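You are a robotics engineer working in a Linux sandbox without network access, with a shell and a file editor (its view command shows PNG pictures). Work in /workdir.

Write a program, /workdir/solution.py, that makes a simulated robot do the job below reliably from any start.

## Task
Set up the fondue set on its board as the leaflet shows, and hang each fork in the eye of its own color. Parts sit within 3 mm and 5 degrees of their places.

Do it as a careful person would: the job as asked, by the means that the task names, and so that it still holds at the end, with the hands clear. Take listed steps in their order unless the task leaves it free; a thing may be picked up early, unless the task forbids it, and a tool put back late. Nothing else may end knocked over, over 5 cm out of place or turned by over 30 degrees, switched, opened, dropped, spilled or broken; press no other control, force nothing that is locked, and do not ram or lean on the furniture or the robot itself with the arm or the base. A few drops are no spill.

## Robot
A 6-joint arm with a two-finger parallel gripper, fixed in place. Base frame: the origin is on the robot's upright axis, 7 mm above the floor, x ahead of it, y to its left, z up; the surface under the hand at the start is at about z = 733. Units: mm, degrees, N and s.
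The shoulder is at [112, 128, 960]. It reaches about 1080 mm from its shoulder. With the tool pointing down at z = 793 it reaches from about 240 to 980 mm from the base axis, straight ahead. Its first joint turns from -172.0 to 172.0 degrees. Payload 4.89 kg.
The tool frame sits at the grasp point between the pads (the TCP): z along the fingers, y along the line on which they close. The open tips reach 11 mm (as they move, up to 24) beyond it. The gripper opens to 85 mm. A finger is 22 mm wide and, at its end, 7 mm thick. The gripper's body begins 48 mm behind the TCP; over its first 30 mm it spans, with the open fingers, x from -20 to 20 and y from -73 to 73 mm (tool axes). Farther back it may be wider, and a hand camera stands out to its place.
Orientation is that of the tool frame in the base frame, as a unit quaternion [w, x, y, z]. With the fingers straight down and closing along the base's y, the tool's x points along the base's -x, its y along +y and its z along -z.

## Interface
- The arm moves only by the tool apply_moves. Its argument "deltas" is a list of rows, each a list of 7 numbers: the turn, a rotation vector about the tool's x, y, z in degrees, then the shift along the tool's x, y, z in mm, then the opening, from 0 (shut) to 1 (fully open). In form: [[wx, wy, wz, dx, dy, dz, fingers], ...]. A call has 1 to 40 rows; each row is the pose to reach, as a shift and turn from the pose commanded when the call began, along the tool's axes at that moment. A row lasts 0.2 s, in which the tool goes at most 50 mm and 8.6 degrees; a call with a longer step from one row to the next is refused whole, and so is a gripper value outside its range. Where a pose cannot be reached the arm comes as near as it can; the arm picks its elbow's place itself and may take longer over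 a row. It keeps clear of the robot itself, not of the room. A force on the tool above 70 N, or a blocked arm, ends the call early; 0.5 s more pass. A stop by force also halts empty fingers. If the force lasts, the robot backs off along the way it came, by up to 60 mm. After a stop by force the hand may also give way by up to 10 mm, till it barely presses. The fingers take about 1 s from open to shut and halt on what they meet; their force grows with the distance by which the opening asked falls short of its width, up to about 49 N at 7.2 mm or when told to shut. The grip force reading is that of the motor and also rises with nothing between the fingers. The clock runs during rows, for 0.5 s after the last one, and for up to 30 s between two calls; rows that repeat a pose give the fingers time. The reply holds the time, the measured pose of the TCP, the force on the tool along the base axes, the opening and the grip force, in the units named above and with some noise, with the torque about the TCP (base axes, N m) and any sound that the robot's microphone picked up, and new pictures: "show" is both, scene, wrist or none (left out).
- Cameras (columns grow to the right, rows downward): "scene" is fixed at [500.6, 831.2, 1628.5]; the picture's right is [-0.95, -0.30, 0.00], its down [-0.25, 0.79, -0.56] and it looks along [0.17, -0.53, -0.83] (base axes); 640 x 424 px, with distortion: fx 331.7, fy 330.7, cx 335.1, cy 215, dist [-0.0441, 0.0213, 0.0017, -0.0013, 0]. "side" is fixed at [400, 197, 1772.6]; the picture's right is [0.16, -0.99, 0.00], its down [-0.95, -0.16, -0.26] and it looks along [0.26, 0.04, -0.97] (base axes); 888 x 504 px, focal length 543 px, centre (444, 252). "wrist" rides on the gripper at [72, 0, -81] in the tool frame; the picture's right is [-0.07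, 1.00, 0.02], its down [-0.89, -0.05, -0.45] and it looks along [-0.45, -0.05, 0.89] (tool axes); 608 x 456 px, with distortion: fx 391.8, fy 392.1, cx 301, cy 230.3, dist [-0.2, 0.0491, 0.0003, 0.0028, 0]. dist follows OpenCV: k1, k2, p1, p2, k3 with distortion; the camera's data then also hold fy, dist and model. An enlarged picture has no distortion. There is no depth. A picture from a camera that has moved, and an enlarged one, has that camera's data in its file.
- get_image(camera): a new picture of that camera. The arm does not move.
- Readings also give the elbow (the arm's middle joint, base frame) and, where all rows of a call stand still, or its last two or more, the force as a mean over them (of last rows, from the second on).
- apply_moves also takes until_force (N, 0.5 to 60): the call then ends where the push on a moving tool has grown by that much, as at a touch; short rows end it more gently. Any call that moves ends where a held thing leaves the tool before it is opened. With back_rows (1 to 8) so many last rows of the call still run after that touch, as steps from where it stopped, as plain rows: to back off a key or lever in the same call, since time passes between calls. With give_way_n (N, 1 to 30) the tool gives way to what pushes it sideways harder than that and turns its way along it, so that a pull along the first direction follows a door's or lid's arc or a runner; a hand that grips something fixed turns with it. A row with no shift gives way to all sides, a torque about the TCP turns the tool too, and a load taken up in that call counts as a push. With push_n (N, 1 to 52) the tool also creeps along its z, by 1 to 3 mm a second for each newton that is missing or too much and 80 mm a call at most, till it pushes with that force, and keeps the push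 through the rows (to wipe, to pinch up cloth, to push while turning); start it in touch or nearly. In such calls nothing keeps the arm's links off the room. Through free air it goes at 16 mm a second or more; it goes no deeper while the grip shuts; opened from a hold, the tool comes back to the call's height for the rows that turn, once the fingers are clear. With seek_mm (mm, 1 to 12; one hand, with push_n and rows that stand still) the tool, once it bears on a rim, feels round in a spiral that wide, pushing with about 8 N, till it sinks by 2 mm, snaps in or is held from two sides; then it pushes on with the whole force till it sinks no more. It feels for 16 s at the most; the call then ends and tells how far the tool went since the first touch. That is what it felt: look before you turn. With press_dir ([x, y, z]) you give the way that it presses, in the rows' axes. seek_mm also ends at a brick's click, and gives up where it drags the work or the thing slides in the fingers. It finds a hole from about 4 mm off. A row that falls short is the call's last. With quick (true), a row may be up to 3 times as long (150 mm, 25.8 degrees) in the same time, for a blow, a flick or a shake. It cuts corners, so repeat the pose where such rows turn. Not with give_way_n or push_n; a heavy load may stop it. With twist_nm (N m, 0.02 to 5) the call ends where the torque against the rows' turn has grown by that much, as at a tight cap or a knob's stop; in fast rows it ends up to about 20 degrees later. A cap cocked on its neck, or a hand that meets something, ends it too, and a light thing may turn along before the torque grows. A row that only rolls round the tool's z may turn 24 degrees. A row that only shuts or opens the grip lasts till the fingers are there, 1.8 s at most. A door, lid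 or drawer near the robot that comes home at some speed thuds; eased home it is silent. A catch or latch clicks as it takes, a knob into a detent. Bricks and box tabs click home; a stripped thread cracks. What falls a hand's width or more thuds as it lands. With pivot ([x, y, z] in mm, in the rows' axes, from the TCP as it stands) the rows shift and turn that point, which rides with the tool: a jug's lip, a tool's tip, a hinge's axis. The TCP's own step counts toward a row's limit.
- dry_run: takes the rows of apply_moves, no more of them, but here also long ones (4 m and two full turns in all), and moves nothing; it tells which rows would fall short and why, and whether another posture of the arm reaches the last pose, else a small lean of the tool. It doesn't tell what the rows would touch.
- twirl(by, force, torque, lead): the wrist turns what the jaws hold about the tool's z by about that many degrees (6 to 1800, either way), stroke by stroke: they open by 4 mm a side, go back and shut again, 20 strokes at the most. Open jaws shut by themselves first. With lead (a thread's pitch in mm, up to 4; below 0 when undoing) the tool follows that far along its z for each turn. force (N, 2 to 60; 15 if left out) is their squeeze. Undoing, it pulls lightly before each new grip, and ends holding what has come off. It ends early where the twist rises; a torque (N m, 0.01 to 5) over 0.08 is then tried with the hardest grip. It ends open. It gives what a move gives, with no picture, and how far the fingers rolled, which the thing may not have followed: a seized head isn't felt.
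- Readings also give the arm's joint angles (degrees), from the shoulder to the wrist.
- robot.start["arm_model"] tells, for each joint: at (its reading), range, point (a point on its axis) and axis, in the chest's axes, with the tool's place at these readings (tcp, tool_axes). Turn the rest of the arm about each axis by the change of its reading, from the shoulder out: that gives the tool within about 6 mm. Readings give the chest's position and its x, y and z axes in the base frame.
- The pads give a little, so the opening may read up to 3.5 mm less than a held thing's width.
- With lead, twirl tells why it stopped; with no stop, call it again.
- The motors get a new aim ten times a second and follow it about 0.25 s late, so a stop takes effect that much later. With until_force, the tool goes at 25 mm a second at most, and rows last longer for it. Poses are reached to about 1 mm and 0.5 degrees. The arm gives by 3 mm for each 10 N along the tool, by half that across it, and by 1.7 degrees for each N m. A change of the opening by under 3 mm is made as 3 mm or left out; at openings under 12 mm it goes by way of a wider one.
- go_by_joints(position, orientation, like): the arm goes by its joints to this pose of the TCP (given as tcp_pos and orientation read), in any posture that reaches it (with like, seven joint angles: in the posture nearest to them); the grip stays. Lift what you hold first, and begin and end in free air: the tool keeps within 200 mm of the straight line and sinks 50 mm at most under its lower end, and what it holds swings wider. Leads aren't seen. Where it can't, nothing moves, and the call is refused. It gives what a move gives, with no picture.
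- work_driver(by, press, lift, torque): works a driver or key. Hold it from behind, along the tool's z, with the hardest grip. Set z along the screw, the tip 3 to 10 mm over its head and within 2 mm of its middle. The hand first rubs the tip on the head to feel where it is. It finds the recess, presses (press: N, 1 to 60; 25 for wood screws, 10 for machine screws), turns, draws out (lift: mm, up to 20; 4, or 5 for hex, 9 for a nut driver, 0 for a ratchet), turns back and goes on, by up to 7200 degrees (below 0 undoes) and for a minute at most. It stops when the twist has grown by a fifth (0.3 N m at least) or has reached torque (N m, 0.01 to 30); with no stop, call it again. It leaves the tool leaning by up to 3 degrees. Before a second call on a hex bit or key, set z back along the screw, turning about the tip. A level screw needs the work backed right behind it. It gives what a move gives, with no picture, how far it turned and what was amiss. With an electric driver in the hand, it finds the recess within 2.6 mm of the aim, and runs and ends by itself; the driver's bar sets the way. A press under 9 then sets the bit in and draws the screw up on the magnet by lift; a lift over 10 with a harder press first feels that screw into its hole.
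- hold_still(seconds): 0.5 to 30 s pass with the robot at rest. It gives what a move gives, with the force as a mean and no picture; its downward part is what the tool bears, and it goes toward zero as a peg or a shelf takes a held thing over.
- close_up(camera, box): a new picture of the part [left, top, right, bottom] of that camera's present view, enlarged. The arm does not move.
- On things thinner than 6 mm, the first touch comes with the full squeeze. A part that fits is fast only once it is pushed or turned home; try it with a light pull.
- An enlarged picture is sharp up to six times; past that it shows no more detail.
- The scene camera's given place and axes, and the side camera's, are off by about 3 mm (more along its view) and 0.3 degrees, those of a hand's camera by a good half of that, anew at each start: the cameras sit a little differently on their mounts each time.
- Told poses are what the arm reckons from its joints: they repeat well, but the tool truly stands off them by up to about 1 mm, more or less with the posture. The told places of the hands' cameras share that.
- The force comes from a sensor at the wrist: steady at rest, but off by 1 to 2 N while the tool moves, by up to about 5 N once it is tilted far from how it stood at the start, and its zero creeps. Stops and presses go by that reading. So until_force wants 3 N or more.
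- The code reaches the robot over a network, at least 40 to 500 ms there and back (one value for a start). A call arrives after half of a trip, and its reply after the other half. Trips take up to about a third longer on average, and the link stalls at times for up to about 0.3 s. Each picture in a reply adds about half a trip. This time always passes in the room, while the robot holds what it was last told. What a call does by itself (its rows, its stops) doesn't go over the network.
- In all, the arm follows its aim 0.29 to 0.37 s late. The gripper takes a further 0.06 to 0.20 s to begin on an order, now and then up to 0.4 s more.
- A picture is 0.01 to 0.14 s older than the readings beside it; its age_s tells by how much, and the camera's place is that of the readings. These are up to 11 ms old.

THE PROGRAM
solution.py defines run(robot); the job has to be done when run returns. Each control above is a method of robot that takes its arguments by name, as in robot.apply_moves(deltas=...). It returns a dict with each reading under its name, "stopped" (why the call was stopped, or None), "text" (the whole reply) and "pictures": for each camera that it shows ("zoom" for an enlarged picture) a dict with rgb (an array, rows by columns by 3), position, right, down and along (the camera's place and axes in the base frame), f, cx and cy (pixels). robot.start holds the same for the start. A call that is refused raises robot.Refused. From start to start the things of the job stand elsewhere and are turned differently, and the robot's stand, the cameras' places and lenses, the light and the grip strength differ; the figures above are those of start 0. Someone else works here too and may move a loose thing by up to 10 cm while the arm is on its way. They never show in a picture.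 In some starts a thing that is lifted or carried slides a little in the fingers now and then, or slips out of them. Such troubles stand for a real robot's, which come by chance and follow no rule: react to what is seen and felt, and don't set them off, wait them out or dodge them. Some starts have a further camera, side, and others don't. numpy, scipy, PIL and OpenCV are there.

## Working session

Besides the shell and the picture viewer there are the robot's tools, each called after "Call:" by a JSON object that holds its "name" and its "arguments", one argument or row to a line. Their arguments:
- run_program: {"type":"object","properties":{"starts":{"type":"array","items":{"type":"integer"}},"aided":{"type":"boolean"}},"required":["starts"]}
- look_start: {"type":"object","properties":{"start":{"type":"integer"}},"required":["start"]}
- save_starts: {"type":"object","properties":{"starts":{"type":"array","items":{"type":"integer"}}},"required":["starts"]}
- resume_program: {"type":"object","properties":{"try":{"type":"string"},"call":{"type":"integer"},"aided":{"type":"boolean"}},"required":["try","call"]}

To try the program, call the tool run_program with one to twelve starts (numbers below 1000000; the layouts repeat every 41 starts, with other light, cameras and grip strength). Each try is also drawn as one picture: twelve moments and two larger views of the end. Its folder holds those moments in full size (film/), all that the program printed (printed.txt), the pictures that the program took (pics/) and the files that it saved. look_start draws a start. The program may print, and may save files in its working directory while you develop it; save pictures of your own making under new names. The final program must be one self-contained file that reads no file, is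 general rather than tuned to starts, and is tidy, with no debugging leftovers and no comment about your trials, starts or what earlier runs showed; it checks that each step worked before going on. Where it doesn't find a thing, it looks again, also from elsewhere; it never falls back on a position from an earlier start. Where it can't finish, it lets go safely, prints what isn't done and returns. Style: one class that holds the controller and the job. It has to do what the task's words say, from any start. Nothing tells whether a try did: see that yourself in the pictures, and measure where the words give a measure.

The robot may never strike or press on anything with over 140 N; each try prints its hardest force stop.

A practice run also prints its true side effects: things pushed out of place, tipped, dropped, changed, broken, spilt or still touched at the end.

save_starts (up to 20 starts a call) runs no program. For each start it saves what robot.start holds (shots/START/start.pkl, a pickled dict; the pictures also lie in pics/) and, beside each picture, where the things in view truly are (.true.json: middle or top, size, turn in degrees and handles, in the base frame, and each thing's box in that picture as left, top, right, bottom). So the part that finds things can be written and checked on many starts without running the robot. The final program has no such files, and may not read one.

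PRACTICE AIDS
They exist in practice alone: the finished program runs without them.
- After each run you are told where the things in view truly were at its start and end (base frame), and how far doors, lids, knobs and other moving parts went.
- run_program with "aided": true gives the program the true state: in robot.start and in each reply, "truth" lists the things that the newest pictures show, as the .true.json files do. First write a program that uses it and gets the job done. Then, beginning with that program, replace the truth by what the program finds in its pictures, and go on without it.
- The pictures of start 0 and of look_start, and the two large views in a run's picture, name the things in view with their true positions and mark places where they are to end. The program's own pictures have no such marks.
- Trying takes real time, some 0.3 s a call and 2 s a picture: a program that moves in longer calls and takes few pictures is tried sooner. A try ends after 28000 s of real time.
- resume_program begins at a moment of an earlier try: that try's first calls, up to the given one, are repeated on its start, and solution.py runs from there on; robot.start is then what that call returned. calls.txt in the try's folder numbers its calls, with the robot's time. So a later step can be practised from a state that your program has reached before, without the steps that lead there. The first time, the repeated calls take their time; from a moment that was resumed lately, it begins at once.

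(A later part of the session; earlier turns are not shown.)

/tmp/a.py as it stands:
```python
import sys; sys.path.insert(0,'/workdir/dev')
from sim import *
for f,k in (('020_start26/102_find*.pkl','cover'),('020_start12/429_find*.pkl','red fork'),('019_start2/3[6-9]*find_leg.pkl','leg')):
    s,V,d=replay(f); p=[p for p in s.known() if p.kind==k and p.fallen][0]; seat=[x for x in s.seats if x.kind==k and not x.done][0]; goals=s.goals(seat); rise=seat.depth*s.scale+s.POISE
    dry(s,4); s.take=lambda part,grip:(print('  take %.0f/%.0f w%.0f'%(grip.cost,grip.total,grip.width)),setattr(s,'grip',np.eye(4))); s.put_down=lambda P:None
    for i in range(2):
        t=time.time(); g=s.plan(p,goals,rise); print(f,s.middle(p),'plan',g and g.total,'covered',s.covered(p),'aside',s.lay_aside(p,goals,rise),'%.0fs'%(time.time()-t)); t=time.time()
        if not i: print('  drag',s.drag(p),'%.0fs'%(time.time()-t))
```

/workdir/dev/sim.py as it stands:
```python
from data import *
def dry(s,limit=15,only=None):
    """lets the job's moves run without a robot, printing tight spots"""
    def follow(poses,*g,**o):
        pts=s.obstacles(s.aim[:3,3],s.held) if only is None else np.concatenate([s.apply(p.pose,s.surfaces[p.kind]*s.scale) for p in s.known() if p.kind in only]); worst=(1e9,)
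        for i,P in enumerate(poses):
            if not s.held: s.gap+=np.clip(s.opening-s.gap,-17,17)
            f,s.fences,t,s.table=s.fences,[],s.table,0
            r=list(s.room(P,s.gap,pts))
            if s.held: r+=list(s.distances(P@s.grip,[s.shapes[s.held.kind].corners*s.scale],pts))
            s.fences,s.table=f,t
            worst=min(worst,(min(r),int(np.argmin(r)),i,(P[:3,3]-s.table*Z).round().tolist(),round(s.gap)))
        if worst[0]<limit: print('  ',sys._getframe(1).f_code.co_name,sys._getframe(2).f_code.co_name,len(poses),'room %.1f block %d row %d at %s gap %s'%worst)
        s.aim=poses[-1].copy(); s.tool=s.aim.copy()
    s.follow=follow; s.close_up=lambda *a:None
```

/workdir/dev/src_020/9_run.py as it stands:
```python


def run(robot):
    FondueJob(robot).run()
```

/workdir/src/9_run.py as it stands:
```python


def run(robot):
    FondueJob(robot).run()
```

```bash
cd /workdir && cat dev/log_tail.py dev/drop_extra.py dev/drag_extra.py dev/build.sh dev/lg.sh; sed -i 's/def follow(poses,\*\*o)/def follow(poses,*g,**o)/' dev/sim.py
```

```text
import pickle, time, sys, traceback
np.set_printoptions(suppress=True, precision=1, linewidth=200)
class Spy:
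    def __init__(s, robot): s.r=robot; s.start=robot.start; s.Refused=robot.Refused; s.truth=robot.start.get('truth') or []; s.n=0; s.time=0; s.log=open('log.txt','w',buffering=1); s.cpu=0
    def __getattr__(s, n):
        def f(**k):
            r=getattr(s.r,n)(**k); s.n+=1; s.time=r.get('time',s.time)
            if r.get('truth'): names={t['name'] for t in r['truth']}; s.truth=[t for t in s.truth if t['name'] not in names]+r['truth']
            if r.get('stopped'): print(f'    #{s.n} stop', r['stopped'][:40 if 'as was asked' in r['stopped'] else 300], r.get('contact_force'), 'gap', r.get('finger_gap'), 'tcp', r.get('tcp_pos'), file=s.log)
            return r
        return f
class Dev(FondueJob):
    def L(s,*a): print(f'#{s.robot.n} t{s.robot.time:.0f} c{time.process_time():.0f}',*a,file=s.robot.log)
    def err(s,kind,P):
        c={'cup':(0,0,14),'cover':(0,0,8.7),'ring':(0,0,8),'pot':(32,0,31.5),'lid':(0,0,19.5),'leg':(0,0,40),'board':(0,0,58)}.get(kind,(0,0,-18))
        T=[t for t in s.robot.truth if t['name'].replace('fondue ','').endswith(kind)]
        if not T or P is None: return '-'
        m=s.apply(P,np.array(c)*s.scale); t=min(T,key=lambda t:np.linalg.norm(t['centre']-m))
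        s.lasterr=np.linalg.norm(m-t['centre'])
        return f"err{m-t['centre']} tilt {s.angle(P[:3,2],Z):.1f}/{t['tilt']} yaw {s.heading(P[:,0]):.0f}/{t['yaw']:.0f}"
    def fit(s,views,kind,pose,*a,**k):
        r=super().fit(views,kind,pose,*a,**k); s.lastviews=views; s.fits=getattr(s,'fits',[])[-30:]+[r]; return r
    def state(s):
        return pickle.dumps({k:v for k,v in s.__dict__.items() if k not in('robot','shapes','surfaces','lastviews','fits','shots','overviews')})
    def snap(s,tag,state,views,things,**extra):
        name=f'{s.robot.n:03d}_{tag}'.replace(' ','_'); ims=[]
        for v in views:
            o=(255*(v.rgb[...,::-1]/255)**.75).astype(np.uint8).copy(); o[v.usable==0]=o[v.usable==0]//4*3+np.uint8([50,0,0])
            for kind,P in things:
                if P is None: continue
                for p in s.outline(v,v.pose,*s.body(kind,P),()).pixels.round().astype(int): o[p[1],p[0]]=(255,255,0)
            ims.append(cv2.resize(o,(o.shape[1]*456//o.shape[0],456)))
        if ims: cv2.imwrite(name+'.jpg',np.hstack(ims),[1,88])
        V=[dict(v.__dict__,maps={},rgb=cv2.imencode('.jpg',v.rgb,[1,97,cv2.IMWRITE_JPEG_SAMPLING_FACTOR,cv2.IMWRITE_JPEG_SAMPLING_FACTOR_444])[1],usable=cv2.imencode('.png',v.usable)[1]) for v in views]
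        pickle.dump(dict(state=state,views=V,truth=s.robot.truth,**extra),open(name+'.pkl','wb'))
    def view_of(s,*a):
        for w in getattr(s,'shots',[])[:-10]+s.overviews: w.maps={}
        v=super().view_of(*a); s.shots=getattr(s,'shots',[])[-15:]+[v]; return v
    def calibrate(s):
        s.shots=[]
        try: r=super().calibrate(); s.L('board',s.err('board',s.board),'k %.3f'%s.scale,'table %.1f'%s.table,'trim',s.trim['wrist'][:3,3]); return r
        finally: s.snap('board',s.state(),s.shots[:4],[('board',s.board)])
    def track_board(s):
        s.shots=[]; s.fits=[]; st=s.state(); b=s.board; super().track_board(); s.L('  track',[int(f.support*100) for f in s.fits],s.board is not b and s.err('board',s.board)); s.snap('track',st,s.shots,[('board',s.board)])
    def lay_aside(s,*a):
        s.L('  lay aside'); return super().lay_aside(*a)
    def drag(s,p):
        a=s.middle(p); r=super().drag(p); s.L('  drag',r,s.middle(p)-a); return r
    def press(s,poses,**o):
        super().press(poses,**o); s.L('  press',(s.tool-poses[-1])[:3,3],'tilt %.0f'%s.angle(s.tool[:3,2],-Z),s.force)
    def explore(s):
        super().explore(); s.L('borders',[(round(s.heading(n)),round(o)) for n,o in s.borders],'fences',[round(o) for n,o in s.fences],'scenery',len(s.scenery)); s.snap('explore',s.state(),s.overviews+s.shots[-2:],[])
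    def survey(s,*a):
        st=s.state(); super().survey(*a); s.snap('survey',st,a[0],[(p.kind,p.pose) for p in s.parts])
        s.L('survey missing',[p.kind for p in s.parts if p.pose is None],'leaflet',s.leaflet and round(s.leaflet.support,2),'fixed',s.fixed,'scenery',len(s.scenery),'WRONG',[p.kind for p in s.known() if s.robot.truth and s.err(p.kind,p.pose)!='-' and s.lasterr>8])
    def find(s,kind):
        s.shots=[]; st=s.state(); p=None
        try: p=super().find(kind); s.L('FIND',kind,s.err(kind,p.pose)); return p
        finally: s.snap('find_'+kind,st,s.shots,[(kind,p and p.pose)],kind=kind)
    def plan(s,part,*a,**k):
        g=super().plan(part,*a,**k); s.L('  plan',part.kind,g and 'cost %.0f/%.0f tilt %.0f gap %.0f'%(g.cost,g.total,s.angle(g.pick[:3,2],-Z),g.gap)); return g
    def set_fingers(s,gap):
        super().set_fingers(gap)
        if gap==0: s.shut=s.gap
    def put_down(s,pose):
        p=s.held; super().put_down(pose); s.L('  put down tilt %.0f'%s.angle(p.pose[:3,2],Z),p.pose[:3,3])
    def take(s,part,grip):
        s.shots=[]; s.fits=[]; s.shut=-1
        try: super().take(part,grip)
        finally: s.L('  take',s.fits and np.array(s.fits[-1].supports)*100,s.err(part.kind,part.pose),'gap %.1f/%.1f'%(s.shut,grip.width),s.force); s.snap('take_'+part.kind,s.state(),s.shots,[(part.kind,part.pose)])
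    def measure_grip(s,*a):
        s.shots=[]; s.fits=[]; st=s.state(); e=s.tool@s.grip; g=s.grip; r=super().measure_grip(*a); k=s.held.kind
        s.L('  held slid %.1f'%r,[int(f.support*100) for f in s.fits],'prior',s.err(k,e),'post',s.err(k,s.tool@s.grip)); s.snap('held_'+k,st,s.shots,[(k,s.tool@s.grip)]); return r
    def lower(s,pose,*a,**k):
        r=super().lower(pose,*a,**k); s.L('  lower short %.1f'%r,'xy',((s.tool@s.grip)-pose)[:2,3],'F',s.force); return r
    def examine(s,seat):
        s.shots=[]; s.fits=[]; st=s.state(); part=seat.part
        try: return super().examine(seat)
        finally:
            home=s.board@s.sized(seat.pose); s.L('  examine',part.kind,part.placed,seat.done,[int(f.support*100) for f in s.fits],'off',part.pose is not None and (s.inverse(home)@part.pose)[:3,3],s.err(part.kind,part.pose))
            s.snap('exam_'+part.kind,st,s.shots,[(part.kind,part.pose)],seat=seat,index=[p is part for p in s.parts].index(True))
import builtins
def print(*a,**k):
    builtins.print(*a,**k)
    if not k: JOB.L('SETBACK',*a)
def run(robot):
    global JOB
    s=JOB=Dev(Spy(robot))
    try: s.run()
    finally: s.L('end')

Base=Dev
class Dev(Base):
    """drops parts on their way, to practise the recovery"""
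    KINDS={'leg':.5,'fork':.5,'cup':.3,'cover':.3,'ring':.3,'pot':.3,'lid':.3}
    def take(s,part,grip):
        s.rng=getattr(s,'rng',None) or np.random.default_rng(); super().take(part,grip)
        s.due=not hasattr(part,'dropped') and s.rng.random()<s.KINDS.get(part.kind.split()[-1],0); part.dropped=1
    def rise(s,h):
        if s.held and s.due and s.rng.random()<.25: s.due=0; s.dropnow=.9
        return super().rise(h)
    def carry(s,pose):
        if s.due: s.due=0; s.dropnow=.05
        return super().carry(pose)
    def follow(s,poses,*g,**o):
        if getattr(s,'dropnow',False):
            i=int(s.rng.uniform(s.dropnow,1.0)*len(poses)); a=max(i-30,0); s.dropnow=False
            if a: super().follow(poses[:a])
            P=(poses+[poses[-1]]*6)[a:i+3]
            rows=[np.r_[(*s.step(s.aim,p),0 if j+a<i else min(1,(s.hold.width+14)/85))].tolist() for j,p in enumerate(P)]
            s.note(s.robot.apply_moves(deltas=rows)); s.aim=s.tool.copy(); s.L('DROP',s.held.kind,i,len(poses),'from',s.tool[:3,3]); s.lose_part()
        return super().follow(poses,*g,**o)

Base2=Dev
class Dev(Base2):
    KINDS={'leg':.7,'fork':.6}
    def plan(s,part,goals,rise,limit=np.inf):
        if not hasattr(part,'dragged') and not part.placed and (part.fallen and part.pose[2,2]<.5 or not part.kind.endswith(s.SLIM)):
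            part.dragged=1; s.drag(part); s.skip=True; return None
        return super().plan(part,goals,rise,limit)
    def free_up(s,*a):
        if not getattr(s,'skip',0): super().free_up(*a)
        s.skip=False
#!/bin/bash
cd /workdir; cat src/[0-8]*.py ${1:-src/9_run.py} > solution.py; python3 -m py_compile solution.py
#!/bin/bash
# lg.sh RUN_startN FROMCALL N
awk -v a=$2 '{n=$1; sub(/#/,"",n); if (n+0>=a) on=1} on' /workdir/runs/$1/log.txt | sed -E 's/ t[0-9]+ c[0-9]+//; s/ +/ /g; s/\[ /[/g; s/stopped in row ([0-9]+): the force on the tool/r\1 F/' | cut -c1-${4:-170} | head -${3:-30}
```

```bash
cd /workdir && grep -n "def follow" dev/sim.py && export OMP_NUM_THREADS=1 OPENBLAS_NUM_THREADS=1 && dev/build.sh dev/off_tail.py && timeout 550 python3 /tmp/a.py
```

```text
4:    def follow(poses,*g,**o):
020_start26/102_find*.pkl [975.47 300.31 741.71] plan None covered False aside False 6s
   line drag 10 room 3.5 block 1 row 9 at [993.0, 313.0, 46.0] gap 0
   press drag 24 room 3.5 block 1 row 7 at [993.0, 321.0, 46.0] gap 0
  drag True 4s
  take 12/53 w51
020_start26/102_find*.pkl [975.47 370.31 741.71] plan 37.66427782698278 covered False aside True 5s
  take 27/164 w3
020_start12/429_find*.pkl [868.8  134.76 757.4 ] plan None covered False aside True 9s
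   line drag 11 room 3.4 block 0 row 10 at [880.0, 148.0, 59.0] gap 0
   press drag 30 room 3.3 block 0 row 6 at [880.0, 144.0, 59.0] gap 0
  drag True 11s
  take 19/152 w12
020_start12/429_find*.pkl [868.8   39.76 757.4 ] plan 136.02128264573128 covered False aside True 21s
019_start2/3[6-9]*find_leg.pkl [803.58 205.57 754.73] plan None covered False aside False 17s
   line drag 11 room 3.9 block 0 row 10 at [802.0, 204.0, 49.0] gap 0
   press drag 14 room 3.8 block 0 row 12 at [815.0, 227.0, 49.0] gap 0
  drag True 15s
  take 7/199 w23
019_start2/3[6-9]*find_leg.pkl [818.58 231.55 754.73] plan None covered False aside True 18s
```

```bash
cd /workdir && cat dev/log_tail.py dev/drop_extra.py > dev/drop_tail.py && cat dev/drop_tail.py dev/drag_extra.py > dev/drag_tail.py && dev/build.sh dev/drag_tail.py && echo built
```

```text
built
```

Call:
{"name": "run_program", "arguments": {
  "starts": [11,14,16,20],
  "aided": true
}}

```text
start 11: the program ran to its end; ended at 1094 s after 460 calls; force stops 0; side effects: none; picture: runs/022_start11/film.png
truly, at the start (base frame, mm): fondue board middle [761.0, 168.0, 791.0], turned -89.0 degrees; burner cup middle [594.0, 308.0, 749.0], turned -147.0 degrees; burner cover middle [582.0, 38.0, 744.0], turned -9.0 degrees; stand leg middle [763.0, -289.0, 778.0], turned 98.0 degrees; stand leg middle [800.0, -284.0, 778.0], turned 98.0 degrees; stand leg middle [838.0, -278.0, 778.0], turned 98.0 degrees; stand ring middle [888.0, -72.0, 743.0], turned -64.0 degrees; fondue pot middle [602.0, 478.0, 765.0], turned 108.0 degrees; pot lid middle [805.0, 418.0, 754.0], turned -85.0 degrees; green fondue fork middle [661.0, -179.0, 756.0], turned -87.0 degrees; red fondue fork middle [657.0, -95.0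, 756.0], turned -87.0 degrees; blue fondue fork middle [659.0, -137.0, 756.0], turned -87.0 degrees; yellow fondue fork middle [658.0, -47.0, 756.0], turned -87.0 degrees; drip pan middle [583.0, 650.0, 743.0], turned -138.0 degrees; green candle middle [813.0, 574.0, 796.0], turned -82.0 degrees; drip pan middle [682.0, 672.0, 743.0], turned -140.0 degrees
truly, at the end (base frame, mm): fondue board middle [760.0, 168.0, 791.0], turned -89.0 degrees; burner cup middle [759.0, 206.0, 764.0], turned -146.0 degrees; burner cover middle [760.0, 206.0, 779.0], turned -10.0 degrees; stand leg middle [808.0, 207.0, 789.0], turned 2.0 degrees; stand leg middle [771.0, 118.0, 762.0], turned 22.0 degrees; stand leg middle [734.0, 248.0, 789.0], turned 121.0 degrees; stand ring middle [888.0, -72.0, 743.0], turned -64.0 degrees; fondue pot middle [602.0, 478.0, 765.0], turned 108.0 degrees; pot lid middle [805.0, 418.0, 754.0], turned -85.0 degrees; green fondue fork middle [661.0, -179.0, 756.0], turned -87.0 degrees; red fondue fork middle [657.0, -95.0, 756.0], turned -87.0 degrees; blue fondue fork middle [659.0, -137.0, 756.0], turned -87.0 degrees; yellow fondue fork middle [658.0, -47.0, 756.0], turned -87.0 degrees
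cover: it has slipped out of the fingers
leg: it has slipped out of the fingers
leg: it has slipped out of the fingers
Giving up: the leg was not found
Not done: leg, ring, pot, lid, blue fork, green fork, yellow fork, red fork

start 14: the program ran to its end; ended at 1785 s after 772 calls; force stops 0; side effects: none; picture: runs/022_start14/film.png
truly, at the start (base frame, mm): fondue board middle [791.0, 178.0, 807.0], turned -70.0 degrees; burner cup middle [596.0, 180.0, 763.0], turned 131.0 degrees; burner cover middle [631.0, 376.0, 758.0], turned -72.0 degrees; stand leg middle [890.0, -169.0, 794.0], turned 81.0 degrees; stand leg middle [929.0, -175.0, 794.0], turned 81.0 degrees; stand leg middle [968.0, -181.0, 794.0], turned 81.0 degrees; stand ring middle [883.0, -44.0, 757.0], turned -97.0 degrees; fondue pot middle [714.0, 515.0, 781.0], turned -103.0 degrees; pot lid middle [894.0, 431.0, 769.0], turned -114.0 degrees; green fondue fork middle [677.0, 10.0, 769.0], turned -102.0 degrees; red fondue fork middle [668.0, -30.0, 769.0], turned -102.0 degrees; blue fondue fork middle [659.0, -71.0, 769.0], turned -102.0 degrees; yellow fondue fork middle [650.0, -111.0, 769.0], turned -102.0 degrees; fork rest middle [646.0, -47.0, 758.0], turned -102.0 degrees
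truly, at the end (base frame, mm): fondue board middle [794.0, 180.0, 807.0], turned -70.0 degrees; burner cup middle [781.0, 218.0, 779.0], turned 146.0 degrees; burner cover middle [781.0, 217.0, 795.0], turned -72.0 degrees; stand leg middle [830.0, 235.0, 805.0], turned 20.0 degrees; stand leg middle [742.0, 250.0, 805.0], turned 140.0 degrees; stand leg middle [771.0, 167.0, 805.0], turned 80.0 degrees; stand ring middle [781.0, 218.0, 845.0], turned -95.0 degrees; fondue pot middle [703.0, 455.0, 781.0], turned -123.0 degrees; pot lid middle [894.0, 431.0, 769.0], turned -114.0 degrees; green fondue fork middle [677.0, 10.0, 769.0], turned -102.0 degrees; red fondue fork middle [668.0, -30.0, 769.0], turned -102.0 degrees; blue fondue fork middle [659.0, -71.0, 769.0], turned -102.0 degrees; yellow fondue fork middle [650.0, -111.0, 769.0], turned -102.0 degrees; fork rest middle [646.0, -47.0, 758.0], turned -102.0 degrees
leg: it has slipped out of the fingers
pot: it did not go into its place
pot: it has slipped out of the fingers
pot: it did not go into its place
pot: it did not go into its place
pot: it has slipped out of the fingers
pot: it did not go into its place
pot: it did not go into its place
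pot: it did not go into its place
pot: it did not go into its place
pot: it did not go into its place
Giving up: no way was found to put the pot in its place
Not done: pot, lid, blue fork, green fork, yellow fork, red fork

start 16: the program ran to its end; ended at 1649 s after 605 calls; force stops 0; side effects: none; picture: runs/022_start16/film.png
truly, at the start (base frame, mm): fondue board middle [797.0, 252.0, 802.0], turned -96.0 degrees; burner cup middle [548.0, 315.0, 760.0], turned 40.0 degrees; burner cover middle [652.0, 171.0, 756.0], turned -12.0 degrees; stand leg middle [860.0, -89.0, 789.0], turned 96.0 degrees; stand leg middle [897.0, -85.0, 789.0], turned 96.0 degrees; stand leg middle [934.0, -82.0, 789.0], turned 98.0 degrees; stand ring middle [916.0, 37.0, 755.0], turned -93.0 degrees; fondue pot middle [843.0, 581.0, 777.0], turned 98.0 degrees; pot lid middle [662.0, 513.0, 766.0], turned -80.0 degrees; green fondue fork middle [733.0, -86.0, 767.0], turned -61.0 degrees; red fondue fork middle [719.0, 50.0, 768.0], turned -76.0 degrees; blue fondue fork middle [724.0, -31.0, 768.0], turned -84.0 degrees; yellow fondue fork middle [713.0, 11.0, 768.0], turned -74.0 degrees; fork rest middle [711.0, -12.0, 757.0], turned -72.0 degrees
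truly, at the end (base frame, mm): fondue board middle [796.0, 252.0, 802.0], turned -95.0 degrees; burner cup middle [800.0, 289.0, 775.0], turned 41.0 degrees; burner cover middle [800.0, 288.0, 790.0], turned -12.0 degrees; stand leg middle [849.0, 284.0, 800.0], turned 175.0 degrees; stand leg middle [780.0, 333.0, 800.0], turned 115.0 degrees; stand leg middle [772.0, 249.0, 800.0], turned 55.0 degrees; stand ring middle [800.0, 289.0, 837.0], turned -78.0 degrees; fondue pot middle [792.0, 317.0, 868.0], turned -75.0 degrees; pot lid middle [800.0, 289.0, 908.0], turned -81.0 degrees; green fondue fork middle [804.0, 158.0, 840.0], turned 84.0 degrees; red fondue fork middle [738.0, 165.0, 840.0], turned -98.0 degrees; blue fondue fork middle [838.0, 156.0, 840.0], turned 84.0 degrees; yellow fondue fork middle [771.0, 162.0, 840.0], turned 84.0 degrees
leg: it has slipped out of the fingers
green fork: it has slipped out of the fingers
red fork: it has slipped out of the fingers
The fondue set is set up.

start 20: the program ran to its end; ended at 1964 s after 691 calls; force stops 0; side effects: none; picture: runs/022_start20/film.png
truly, at the start (base frame, mm): fondue board middle [815.0, 237.0, 799.0], turned 109.0 degrees; burner cup middle [662.0, 163.0, 757.0], turned 116.0 degrees; burner cover middle [578.0, 425.0, 752.0], turned -110.0 degrees; stand leg middle [799.0, -73.0, 787.0], turned -92.0 degrees; stand leg middle [837.0, -75.0, 787.0], turned 88.0 degrees; stand leg middle [875.0, -76.0, 787.0], turned 88.0 degrees; stand ring middle [860.0, 53.0, 752.0], turned -106.0 degrees; fondue pot middle [640.0, 616.0, 774.0], turned -155.0 degrees; pot lid middle [887.0, 555.0, 763.0], turned -20.0 degrees; green fondue fork middle [650.0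, -29.0, 765.0], turned -88.0 degrees; red fondue fork middle [673.0, 60.0, 765.0], turned -93.0 degrees; blue fondue fork middle [683.0, -61.0, 765.0], turned -69.0 degrees; yellow fondue fork middle [655.0, 16.0, 765.0], turned -71.0 degrees; fork rest middle [655.0, -12.0, 754.0], turned -84.0 degrees; leg rack middle [837.0, -75.0, 754.0], turned -2.0 degrees
truly, at the end (base frame, mm): fondue board middle [815.0, 237.0, 799.0], turned 109.0 degrees; burner cup middle [828.0, 200.0, 773.0], turned 131.0 degrees; burner cover middle [828.0, 201.0, 788.0], turned -110.0 degrees; stand leg middle [781.0, 184.0, 797.0], turned -161.0 degrees; stand leg middle [866.0, 168.0, 797.0], turned 139.0 degrees; stand leg middle [837.0, 249.0, 797.0], turned 80.0 degrees; stand ring middle [829.0, 201.0, 835.0], turned -94.0 degrees; fondue pot middle [847.0, 175.0, 866.0], turned 126.0 degrees; pot lid middle [828.0, 201.0, 907.0], turned -39.0 degrees; green fondue fork middle [769.0, 320.0, 838.0], turned -71.0 degrees; red fondue fork middle [833.0, 342.0, 838.0], turned 109.0 degrees; blue fondue fork middle [736.0, 308.0, 838.0], turned 108.0 degrees; yellow fondue fork middle [801.0, 330.0, 838.0], turned 107.0 degrees; fork rest middle [644.0, -15.0, 754.0], turned -80.0 degrees
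leg: it has slipped out of the fingers
yellow fork: it has slipped out of the fingers
green fork: it has slipped out of the fingers
The fondue set is set up.
```

```bash
cd /workdir && for s in 11 14 16 20; do echo == $s; grep -E "drag|press|DROP" runs/022_start$s/log.txt | cut -c1-140; done
```

```text
== 11
#38 t104 c34   press [ 1.   0.7 -4.9] tilt 0 [0.4 1.5 2.6]
#39 t106 c34   drag True [  0. -85.   0.]
#78 t214 c57   press [ 0.9 -1.4 -5.5] tilt 0 [ 0.3 -2.3  7.4]
#79 t215 c57   drag True [ 0. 25.  0.]
#154 t399 c77 DROP leg 15 27 from [828.7  81.  952.9]
#193 t492 c102   drag False [0. 0. 0.]
#247 t630 c118   press [  0.3   1.2 -18.3] tilt 56 [-0.8 -0.9  1.1]
#270 t681 c119 DROP leg 11 30 from [822.6 -49.4 952. ]
== 14
#38 t100 c33   press [ 0.5  0.3 -3.7] tilt 0 [-0.5  1.4  5.8]
#39 t102 c33   drag True [ 17.7 -17.7   0. ]
#73 t200 c54   press [ 0.8  1.3 -4.2] tilt 0 [0.4 2.1 6.2]
#74 t201 c54   drag True [ -7.8 -29.    0. ]
#169 t411 c66 DROP leg 22 24 from [767.3 164.3 895.4]
#213 t513 c83   drag False [0. 0. 0.]
#248 t607 c94   press [ 0.8  0.6 -5.3] tilt 0 [-0.1  1.3  5. ]
#249 t609 c94   drag True [  0. -50.   0.]
#283 t685 c99   press [ 5.7 -1.   0.3] tilt 1 [-0.5 -0.7  1.9]
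#346 t818 c107   press [ 4.6 -2.9  0.2] tilt 2 [-0.3 -0.   1.8]
#408 t956 c117   press [-0.3  4.9  0.3] tilt 1 [-0.2 -0.7  1.7]
#500 t1168 c134   press [ 4.6 -2.   0.3] tilt 2 [-0.1 -0.3  1.7]
#561 t1306 c144   press [ 4.6 -2.8  0.2] tilt 1 [-0.3 -0.3  1.7]
#624 t1447 c155   press [ 5.2 -1.4  0.5] tilt 1 [-0.2 -0.4  1.6]
#684 t1583 c164   press [ 4.4 -2.5  0.3] tilt 1 [-0.2  0.1  1.6]
#742 t1718 c175   press [ 5.   0.1 -0.1] tilt 1 [-0.  -0.1  1.8]
== 16
#38 t110 c32   press [-0.1  0.5 -4.4] tilt 0 [-1.4 -1.1  6.1]
#39 t112 c32   drag True [75.  0.  0.]
#75 t222 c54   press [ 1.2 -1.2 -4.9] tilt 0 [ 1.2 -3.1  6.3]
#76 t224 c54   drag True [-23.3  86.9   0. ]
#124 t336 c62 DROP leg 21 24 from [848.9 284.6 886.9]
#225 t576 c82   drag False [0. 0. 0.]
#261 t675 c87   press [ -0.3   0.1 -41.7] tilt 20 [ 0.7 -0.1  0.7]
#262 t677 c87   drag True [-50.  -86.6   0. ]
#308 t788 c112   drag False [0. 0. 0.]
#378 t970 c118 DROP green fork 3 4 from [ 688.9 -110.3  825.2]
#404 t1064 c137   press [  0.3  -0.2 -19.9] tilt 0 [-0.4  0.6  6.7]
#405 t1066 c137   drag True [-73.6 -42.5   0. ]
#487 t1289 c151 DROP red fork 24 37 from [ 712.2  120.  1010.9]
#525 t1416 c183   press [ 0.9 -0.3 -5.3] tilt 0 [ 0.1 -1.8  6.7]
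#526 t1418 c183   drag True [16.8 62.8  0. ]
== 20
#38 t113 c30   press [ 0.3 -0.5 -4.1] tilt 0 [ 0.8 -1.5  5.5]
#39 t115 c30   drag True [-5.2 19.3  0. ]
#80 t232 c49   press [-0.3  0.  -4.6] tilt 0 [-1.4  0.5  5.4]
#81 t234 c49   drag True [35.  0.  0.]
#123 t345 c57 DROP leg 9 15 from [785.2 159.6 885.5]
#155 t459 c81   press [ 0.5  0.2 -4.5] tilt 0 [ 0.5 -1.3  6. ]
#156 t461 c81   drag True [-50.   86.6   0. ]
#241 t664 c87   press [ -1.3  -0.1 -16.8] tilt 0 [0.4 0.6 4.2]
#257 t718 c97   press [ 0.2  0.8 -4.7] tilt 0 [0.1 3.6 4.5]
#258 t720 c97   drag True [  7.5 -13.    0. ]
#298 t829 c108   press [ 0.2  1.  -5.3] tilt 0 [0.4 2.8 6.8]
#299 t831 c108   drag True [  0. -50.   0.]
#341 t939 c116   press [ 1.1 -0.2 -4.4] tilt 30 [3.6 2.6 5.2]
#342 t941 c116   drag True [-86.6 -50.    0. ]
#434 t1187 c127 DROP yellow fork 31 37 from [ 779.   305.5 1009.8]
#490 t1362 c158   press [ 0.4  0.2 -6.6] tilt 10 [ 0.3 -0.4  3.1]
#491 t1364 c158   drag True [2.5 4.3 0. ]
#571 t1597 c186 DROP green fork 12 40 from [ 642.    10.5 1010.2]
#597 t1696 c211   press [  0.2   0.  -16. ] tilt 10 [1.2 0.3 0.8]
#598 t1698 c211   drag True [-55.   0.   0.]
```

```bash
cd /workdir && grep -n "FIND ring" runs/022_start14/log.txt | head -2; dev/lg.sh 022_start14 $(grep "FIND ring" runs/022_start14/log.txt | head -1 | sed -E 's/#([0-9]+).*/\1/') 50 200
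```

```text
53:#213 t513 c73 FIND ring err[-0.  -1.9 -0.1] tilt 0.0/0 yaw 0/-97
55:#217 t531 c83 FIND ring err[ 0.1 -1.8 -0.1] tilt 0.0/0 yaw 0/-97
#213 FIND ring err[-0. -1.9 -0.1] tilt 0.0/0 yaw 0/-97
#213 drag False [0. 0. 0.]
#217 FIND ring err[0.1 -1.8 -0.1] tilt 0.0/0 yaw 0/-97
#217 plan ring cost 0/1 tilt 0 gap 19
#227 take [88.2] err[-0.7 -0.9 -0.1] tilt 0.0/0 yaw 0/-96 gap 4.8/5.0 [0.2 -0.4 0.8]
#231 held slid 0.6 [90, 84, 70, 71, 69, 71] prior err[-0.2 -1.6 -0.9] tilt 0.2/0 yaw -0/-97 post err[0.1 -1.6 -1. ] tilt 0.2/0 yaw 0/-97
 #233 stop r9 F [-0.1, -0.2, 0.9] gap 4.8 tcp [777.8, 264.9, 865.4]
#233 lower short 0.6 xy [-0.2 -0.4] F [-0.1 -0.2 0.9]
#239 examine ring True True [82, 87] off [0.2 -0.1 -0.1] err[0.9 -1. -1.1] tilt 0.1/0 yaw -0/-97
#243 FIND pot err[1. -2.3 -0.8] tilt 0.0/0 yaw 77/-103
#248 press [0.8 0.6 -5.3] tilt 0 [-0.1 1.3 5. ]
#249 drag True [0. -50. 0.]
#255 FIND pot err[0.9 -2.1 -0.8] tilt 0.0/0 yaw 76/-104
#255 plan pot cost 0/5 tilt 0 gap 19
#265 take [80.1] err[0.7 0.4 -0.8] tilt 0.0/0 yaw 76/-106 gap 4.0/5.0 [0.3 -0.7 0.8]
#269 held slid 6.2 [87, 44, 66, 49, 38, 37] prior err[0.1 0.1 -0.1] tilt 0.4/1 yaw 130/-51 post err[-0.9 -2.7 3.5] tilt 1.9/1 yaw 130/-51
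#272 held slid 0.1 [86, 79, 67, 67, 66, 66] prior err[-0.9 -2.7 2.9] tilt 0.2/1 yaw 130/-51 post err[-0.9 -2.6 2.9] tilt 0.2/1 yaw 130/-51
 #277 stop r8 F [0.0, -0.5, -2.1] gap 4.0 tcp [724.2, 235.9, 908.5]
#277 lower short 5.7 xy [0.3 0.2] F [0. -0.5 -2.1]
#280 held slid 0.3 [84, 78, 64, 65, 66, 61] prior err[-1.3 -3.2 3.7] tilt 0.0/1 yaw 130/-51 post err[-1.4 -3.2 3.7] tilt 0.1/1 yaw 130/-51
 #282 stop r8 F [0.1, -0.6, -1.5] gap 4.0 tcp [723.7, 236.0, 907.6]
#282 lower short 4.8 xy [-0.3 -0. ] F [0.1 -0.6 -1.5]
#283 press [5.7 -1. 0.3] tilt 1 [-0.5 -0.7 1.9]
 #284 stop r4 F [-1.7, 0.3, -1.7] gap 4.0 tcp [729.7, 234.3, 908.0]
#284 lower short 5.2 xy [0.5 -0.5] F [-1.7 0.3 -1.7]
#287 held slid 0.4 [76, 80, 65, 67, 68, 66] prior err[-1.7 -3.2 3.7] tilt 0.5/2 yaw 130/-51 post err[-1.5 -3.2 3.8] tilt 0.5/2 yaw 130/-51
 #292 stop r8 F [0.3, -0.2, -1.2] gap 4.0 tcp [724.0, 235.6, 907.7]
#292 lower short 5.1 xy [0.2 -0.4] F [0.3 -0.2 -1.2]
#292 SETBACK pot: it did not go into its place
 #295 stop stopped in row 5: the held thing left the tool; the commanded pose is now the measured one [0.8, -0.7, 0.5] gap 0.0 tcp [692.2, 489.3, 837.3]
#295 SETBACK pot: it has slipped out of the fingers
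#300 track [46, 87, 87, 87, 87] err[0.3 -1.4 -0.4] tilt 0.0/0 yaw -70/-70
#306 FIND pot err[0.5 -2.3 -0.8] tilt 0.0/0 yaw 80/-100
#310 examine ring True True [73, 78] off [-0.7 -0.3 -0.1] err[0.4 -1.5 -1.1] tilt 0.3/0 yaw -0/-95
#316 FIND pot err[0.5 -2.1 -0.8] tilt 0.0/0 yaw 80/-100
#316 plan pot cost 0/5 tilt 0 gap 19
#326 take [79.8] err[1.2 0.4 -0.8] tilt 0.0/0 yaw 80/-102 gap 4.0/5.0 [0.4 -0.5 0.7]
#330 held slid 5.9 [84, 44, 66, 64, 37, 36] prior err[-0.4 -0.3 -0. ] tilt 0.4/0 yaw 130/-52 post err[-1.4 -2.9 3.6] tilt 1.7/0 yaw 130/-52
#333 held slid 0.8 [84, 77, 65, 65, 63, 61] prior err[-1. -3.1 3.5] tilt 0.0/1 yaw 130/-52 post err[-1.1 -2.8 3.4] tilt 0.2/1 yaw 130/-52
 #337 stop r8 F [0.3, -0.6, -2.4] gap 3.5 tcp [726.2, 237.0, 908.1]
#337 lower short 5.3 xy [0.2 0.2] F [0.3 -0.6 -2.4]
#340 held slid 0.1 [82, 79, 68, 67, 66, 65] prior err[-1.7 -3.5 3.3] tilt 0.1/1 yaw 130/-52 post err[-1.6 -3.5 3.4] tilt 0.1/1 yaw 130/-52
 #345 stop r6 F [0.3, -0.4, -2.5] gap 2.9 tcp [726.6, 237.0, 912.9]
#345 lower short 10.1 xy [0.5 0.5] F [0.3 -0.4 -2.5]
#346 press [4.6 -2.9 0.2] tilt 2 [-0.3 -0. 1.8]
 #347 stop r3 F [-2.4, 2.1, -1.0] gap 2.9 tcp [731.0, 233.7, 913.2]
#347 lower short 10.4 xy [-0.1 -0.2] F [-2.4 2.1 -1. ]
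#350 held slid 5.6 [80, 52, 60, 60, 60, 56, 59, 59, 59, 56, 60, 58, 57, 55, 48, 56, 55, 45, 52, 53, 59, 53, 35, 2, 0, 10, 15, 17, 18, 28] prior err[-2.4 -4. 9. ] tilt 0.7/2 yaw 130/-54 post err[-2.5 -
#353 held slid 0.3 [83, 75, 63, 59, 60, 58] prior err[-3.3 -3.6 5.2] tilt 0.7/1 yaw 129/-54 post err[-3.4 -3.5 5.2] tilt 0.7/1 yaw 129/-54
 #355 stop r6 F [0.5, -1.1, -1.9] gap 2.9 tcp [725.5, 235.6, 912.5]
```

```bash
cd /workdir && cat dev/pick.py; ls runs/022_start14/*pot*jpg | head -8; python3 dev/pick.py 1.3 2 022_start14/265_take:0 022_start14/269_held:0,1 022_start14/272_held:0
```

```text
# montage of chosen views: args like 018_start0/144_data:4
import sys,glob,cv2,numpy as np
k=float(sys.argv[1]); n=int(sys.argv[2]); o=[]
for a in sys.argv[3:]:
    f,ix=a.split(':'); I=cv2.imread(sorted(glob.glob(f'/workdir/runs/{f}*.jpg'))[0])
    for i in ix.split(','):
        i=int(i); J=(I[:,i*608:(i+1)*608] if i>=0 else I[:,I.shape[1]+i*608:][:,:608]).copy(); J=np.pad(J,((0,0),(0,608-J.shape[1]),(0,0))); cv2.putText(J,f[4:24],(5,25),0,.8,(0,0,255),2); o.append(cv2.resize(J,None,fx=k,fy=k,interpolation=cv2.INTER_AREA))
o+=[o[0]*0]*(-len(o)%n)
cv2.imwrite('/workdir/v/a.jpg',np.vstack([np.hstack(o[i:i+n]) for i in range(0,len(o),n)]),[1,90])
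runs/022_start14/243_find_pot.jpg
runs/022_start14/255_find_pot.jpg
runs/022_start14/265_take_pot.jpg
runs/022_start14/269_held_pot.jpg
runs/022_start14/272_held_pot.jpg
runs/022_start14/280_held_pot.jpg
runs/022_start14/287_held_pot.jpg
runs/022_start14/306_find_pot.jpg
```

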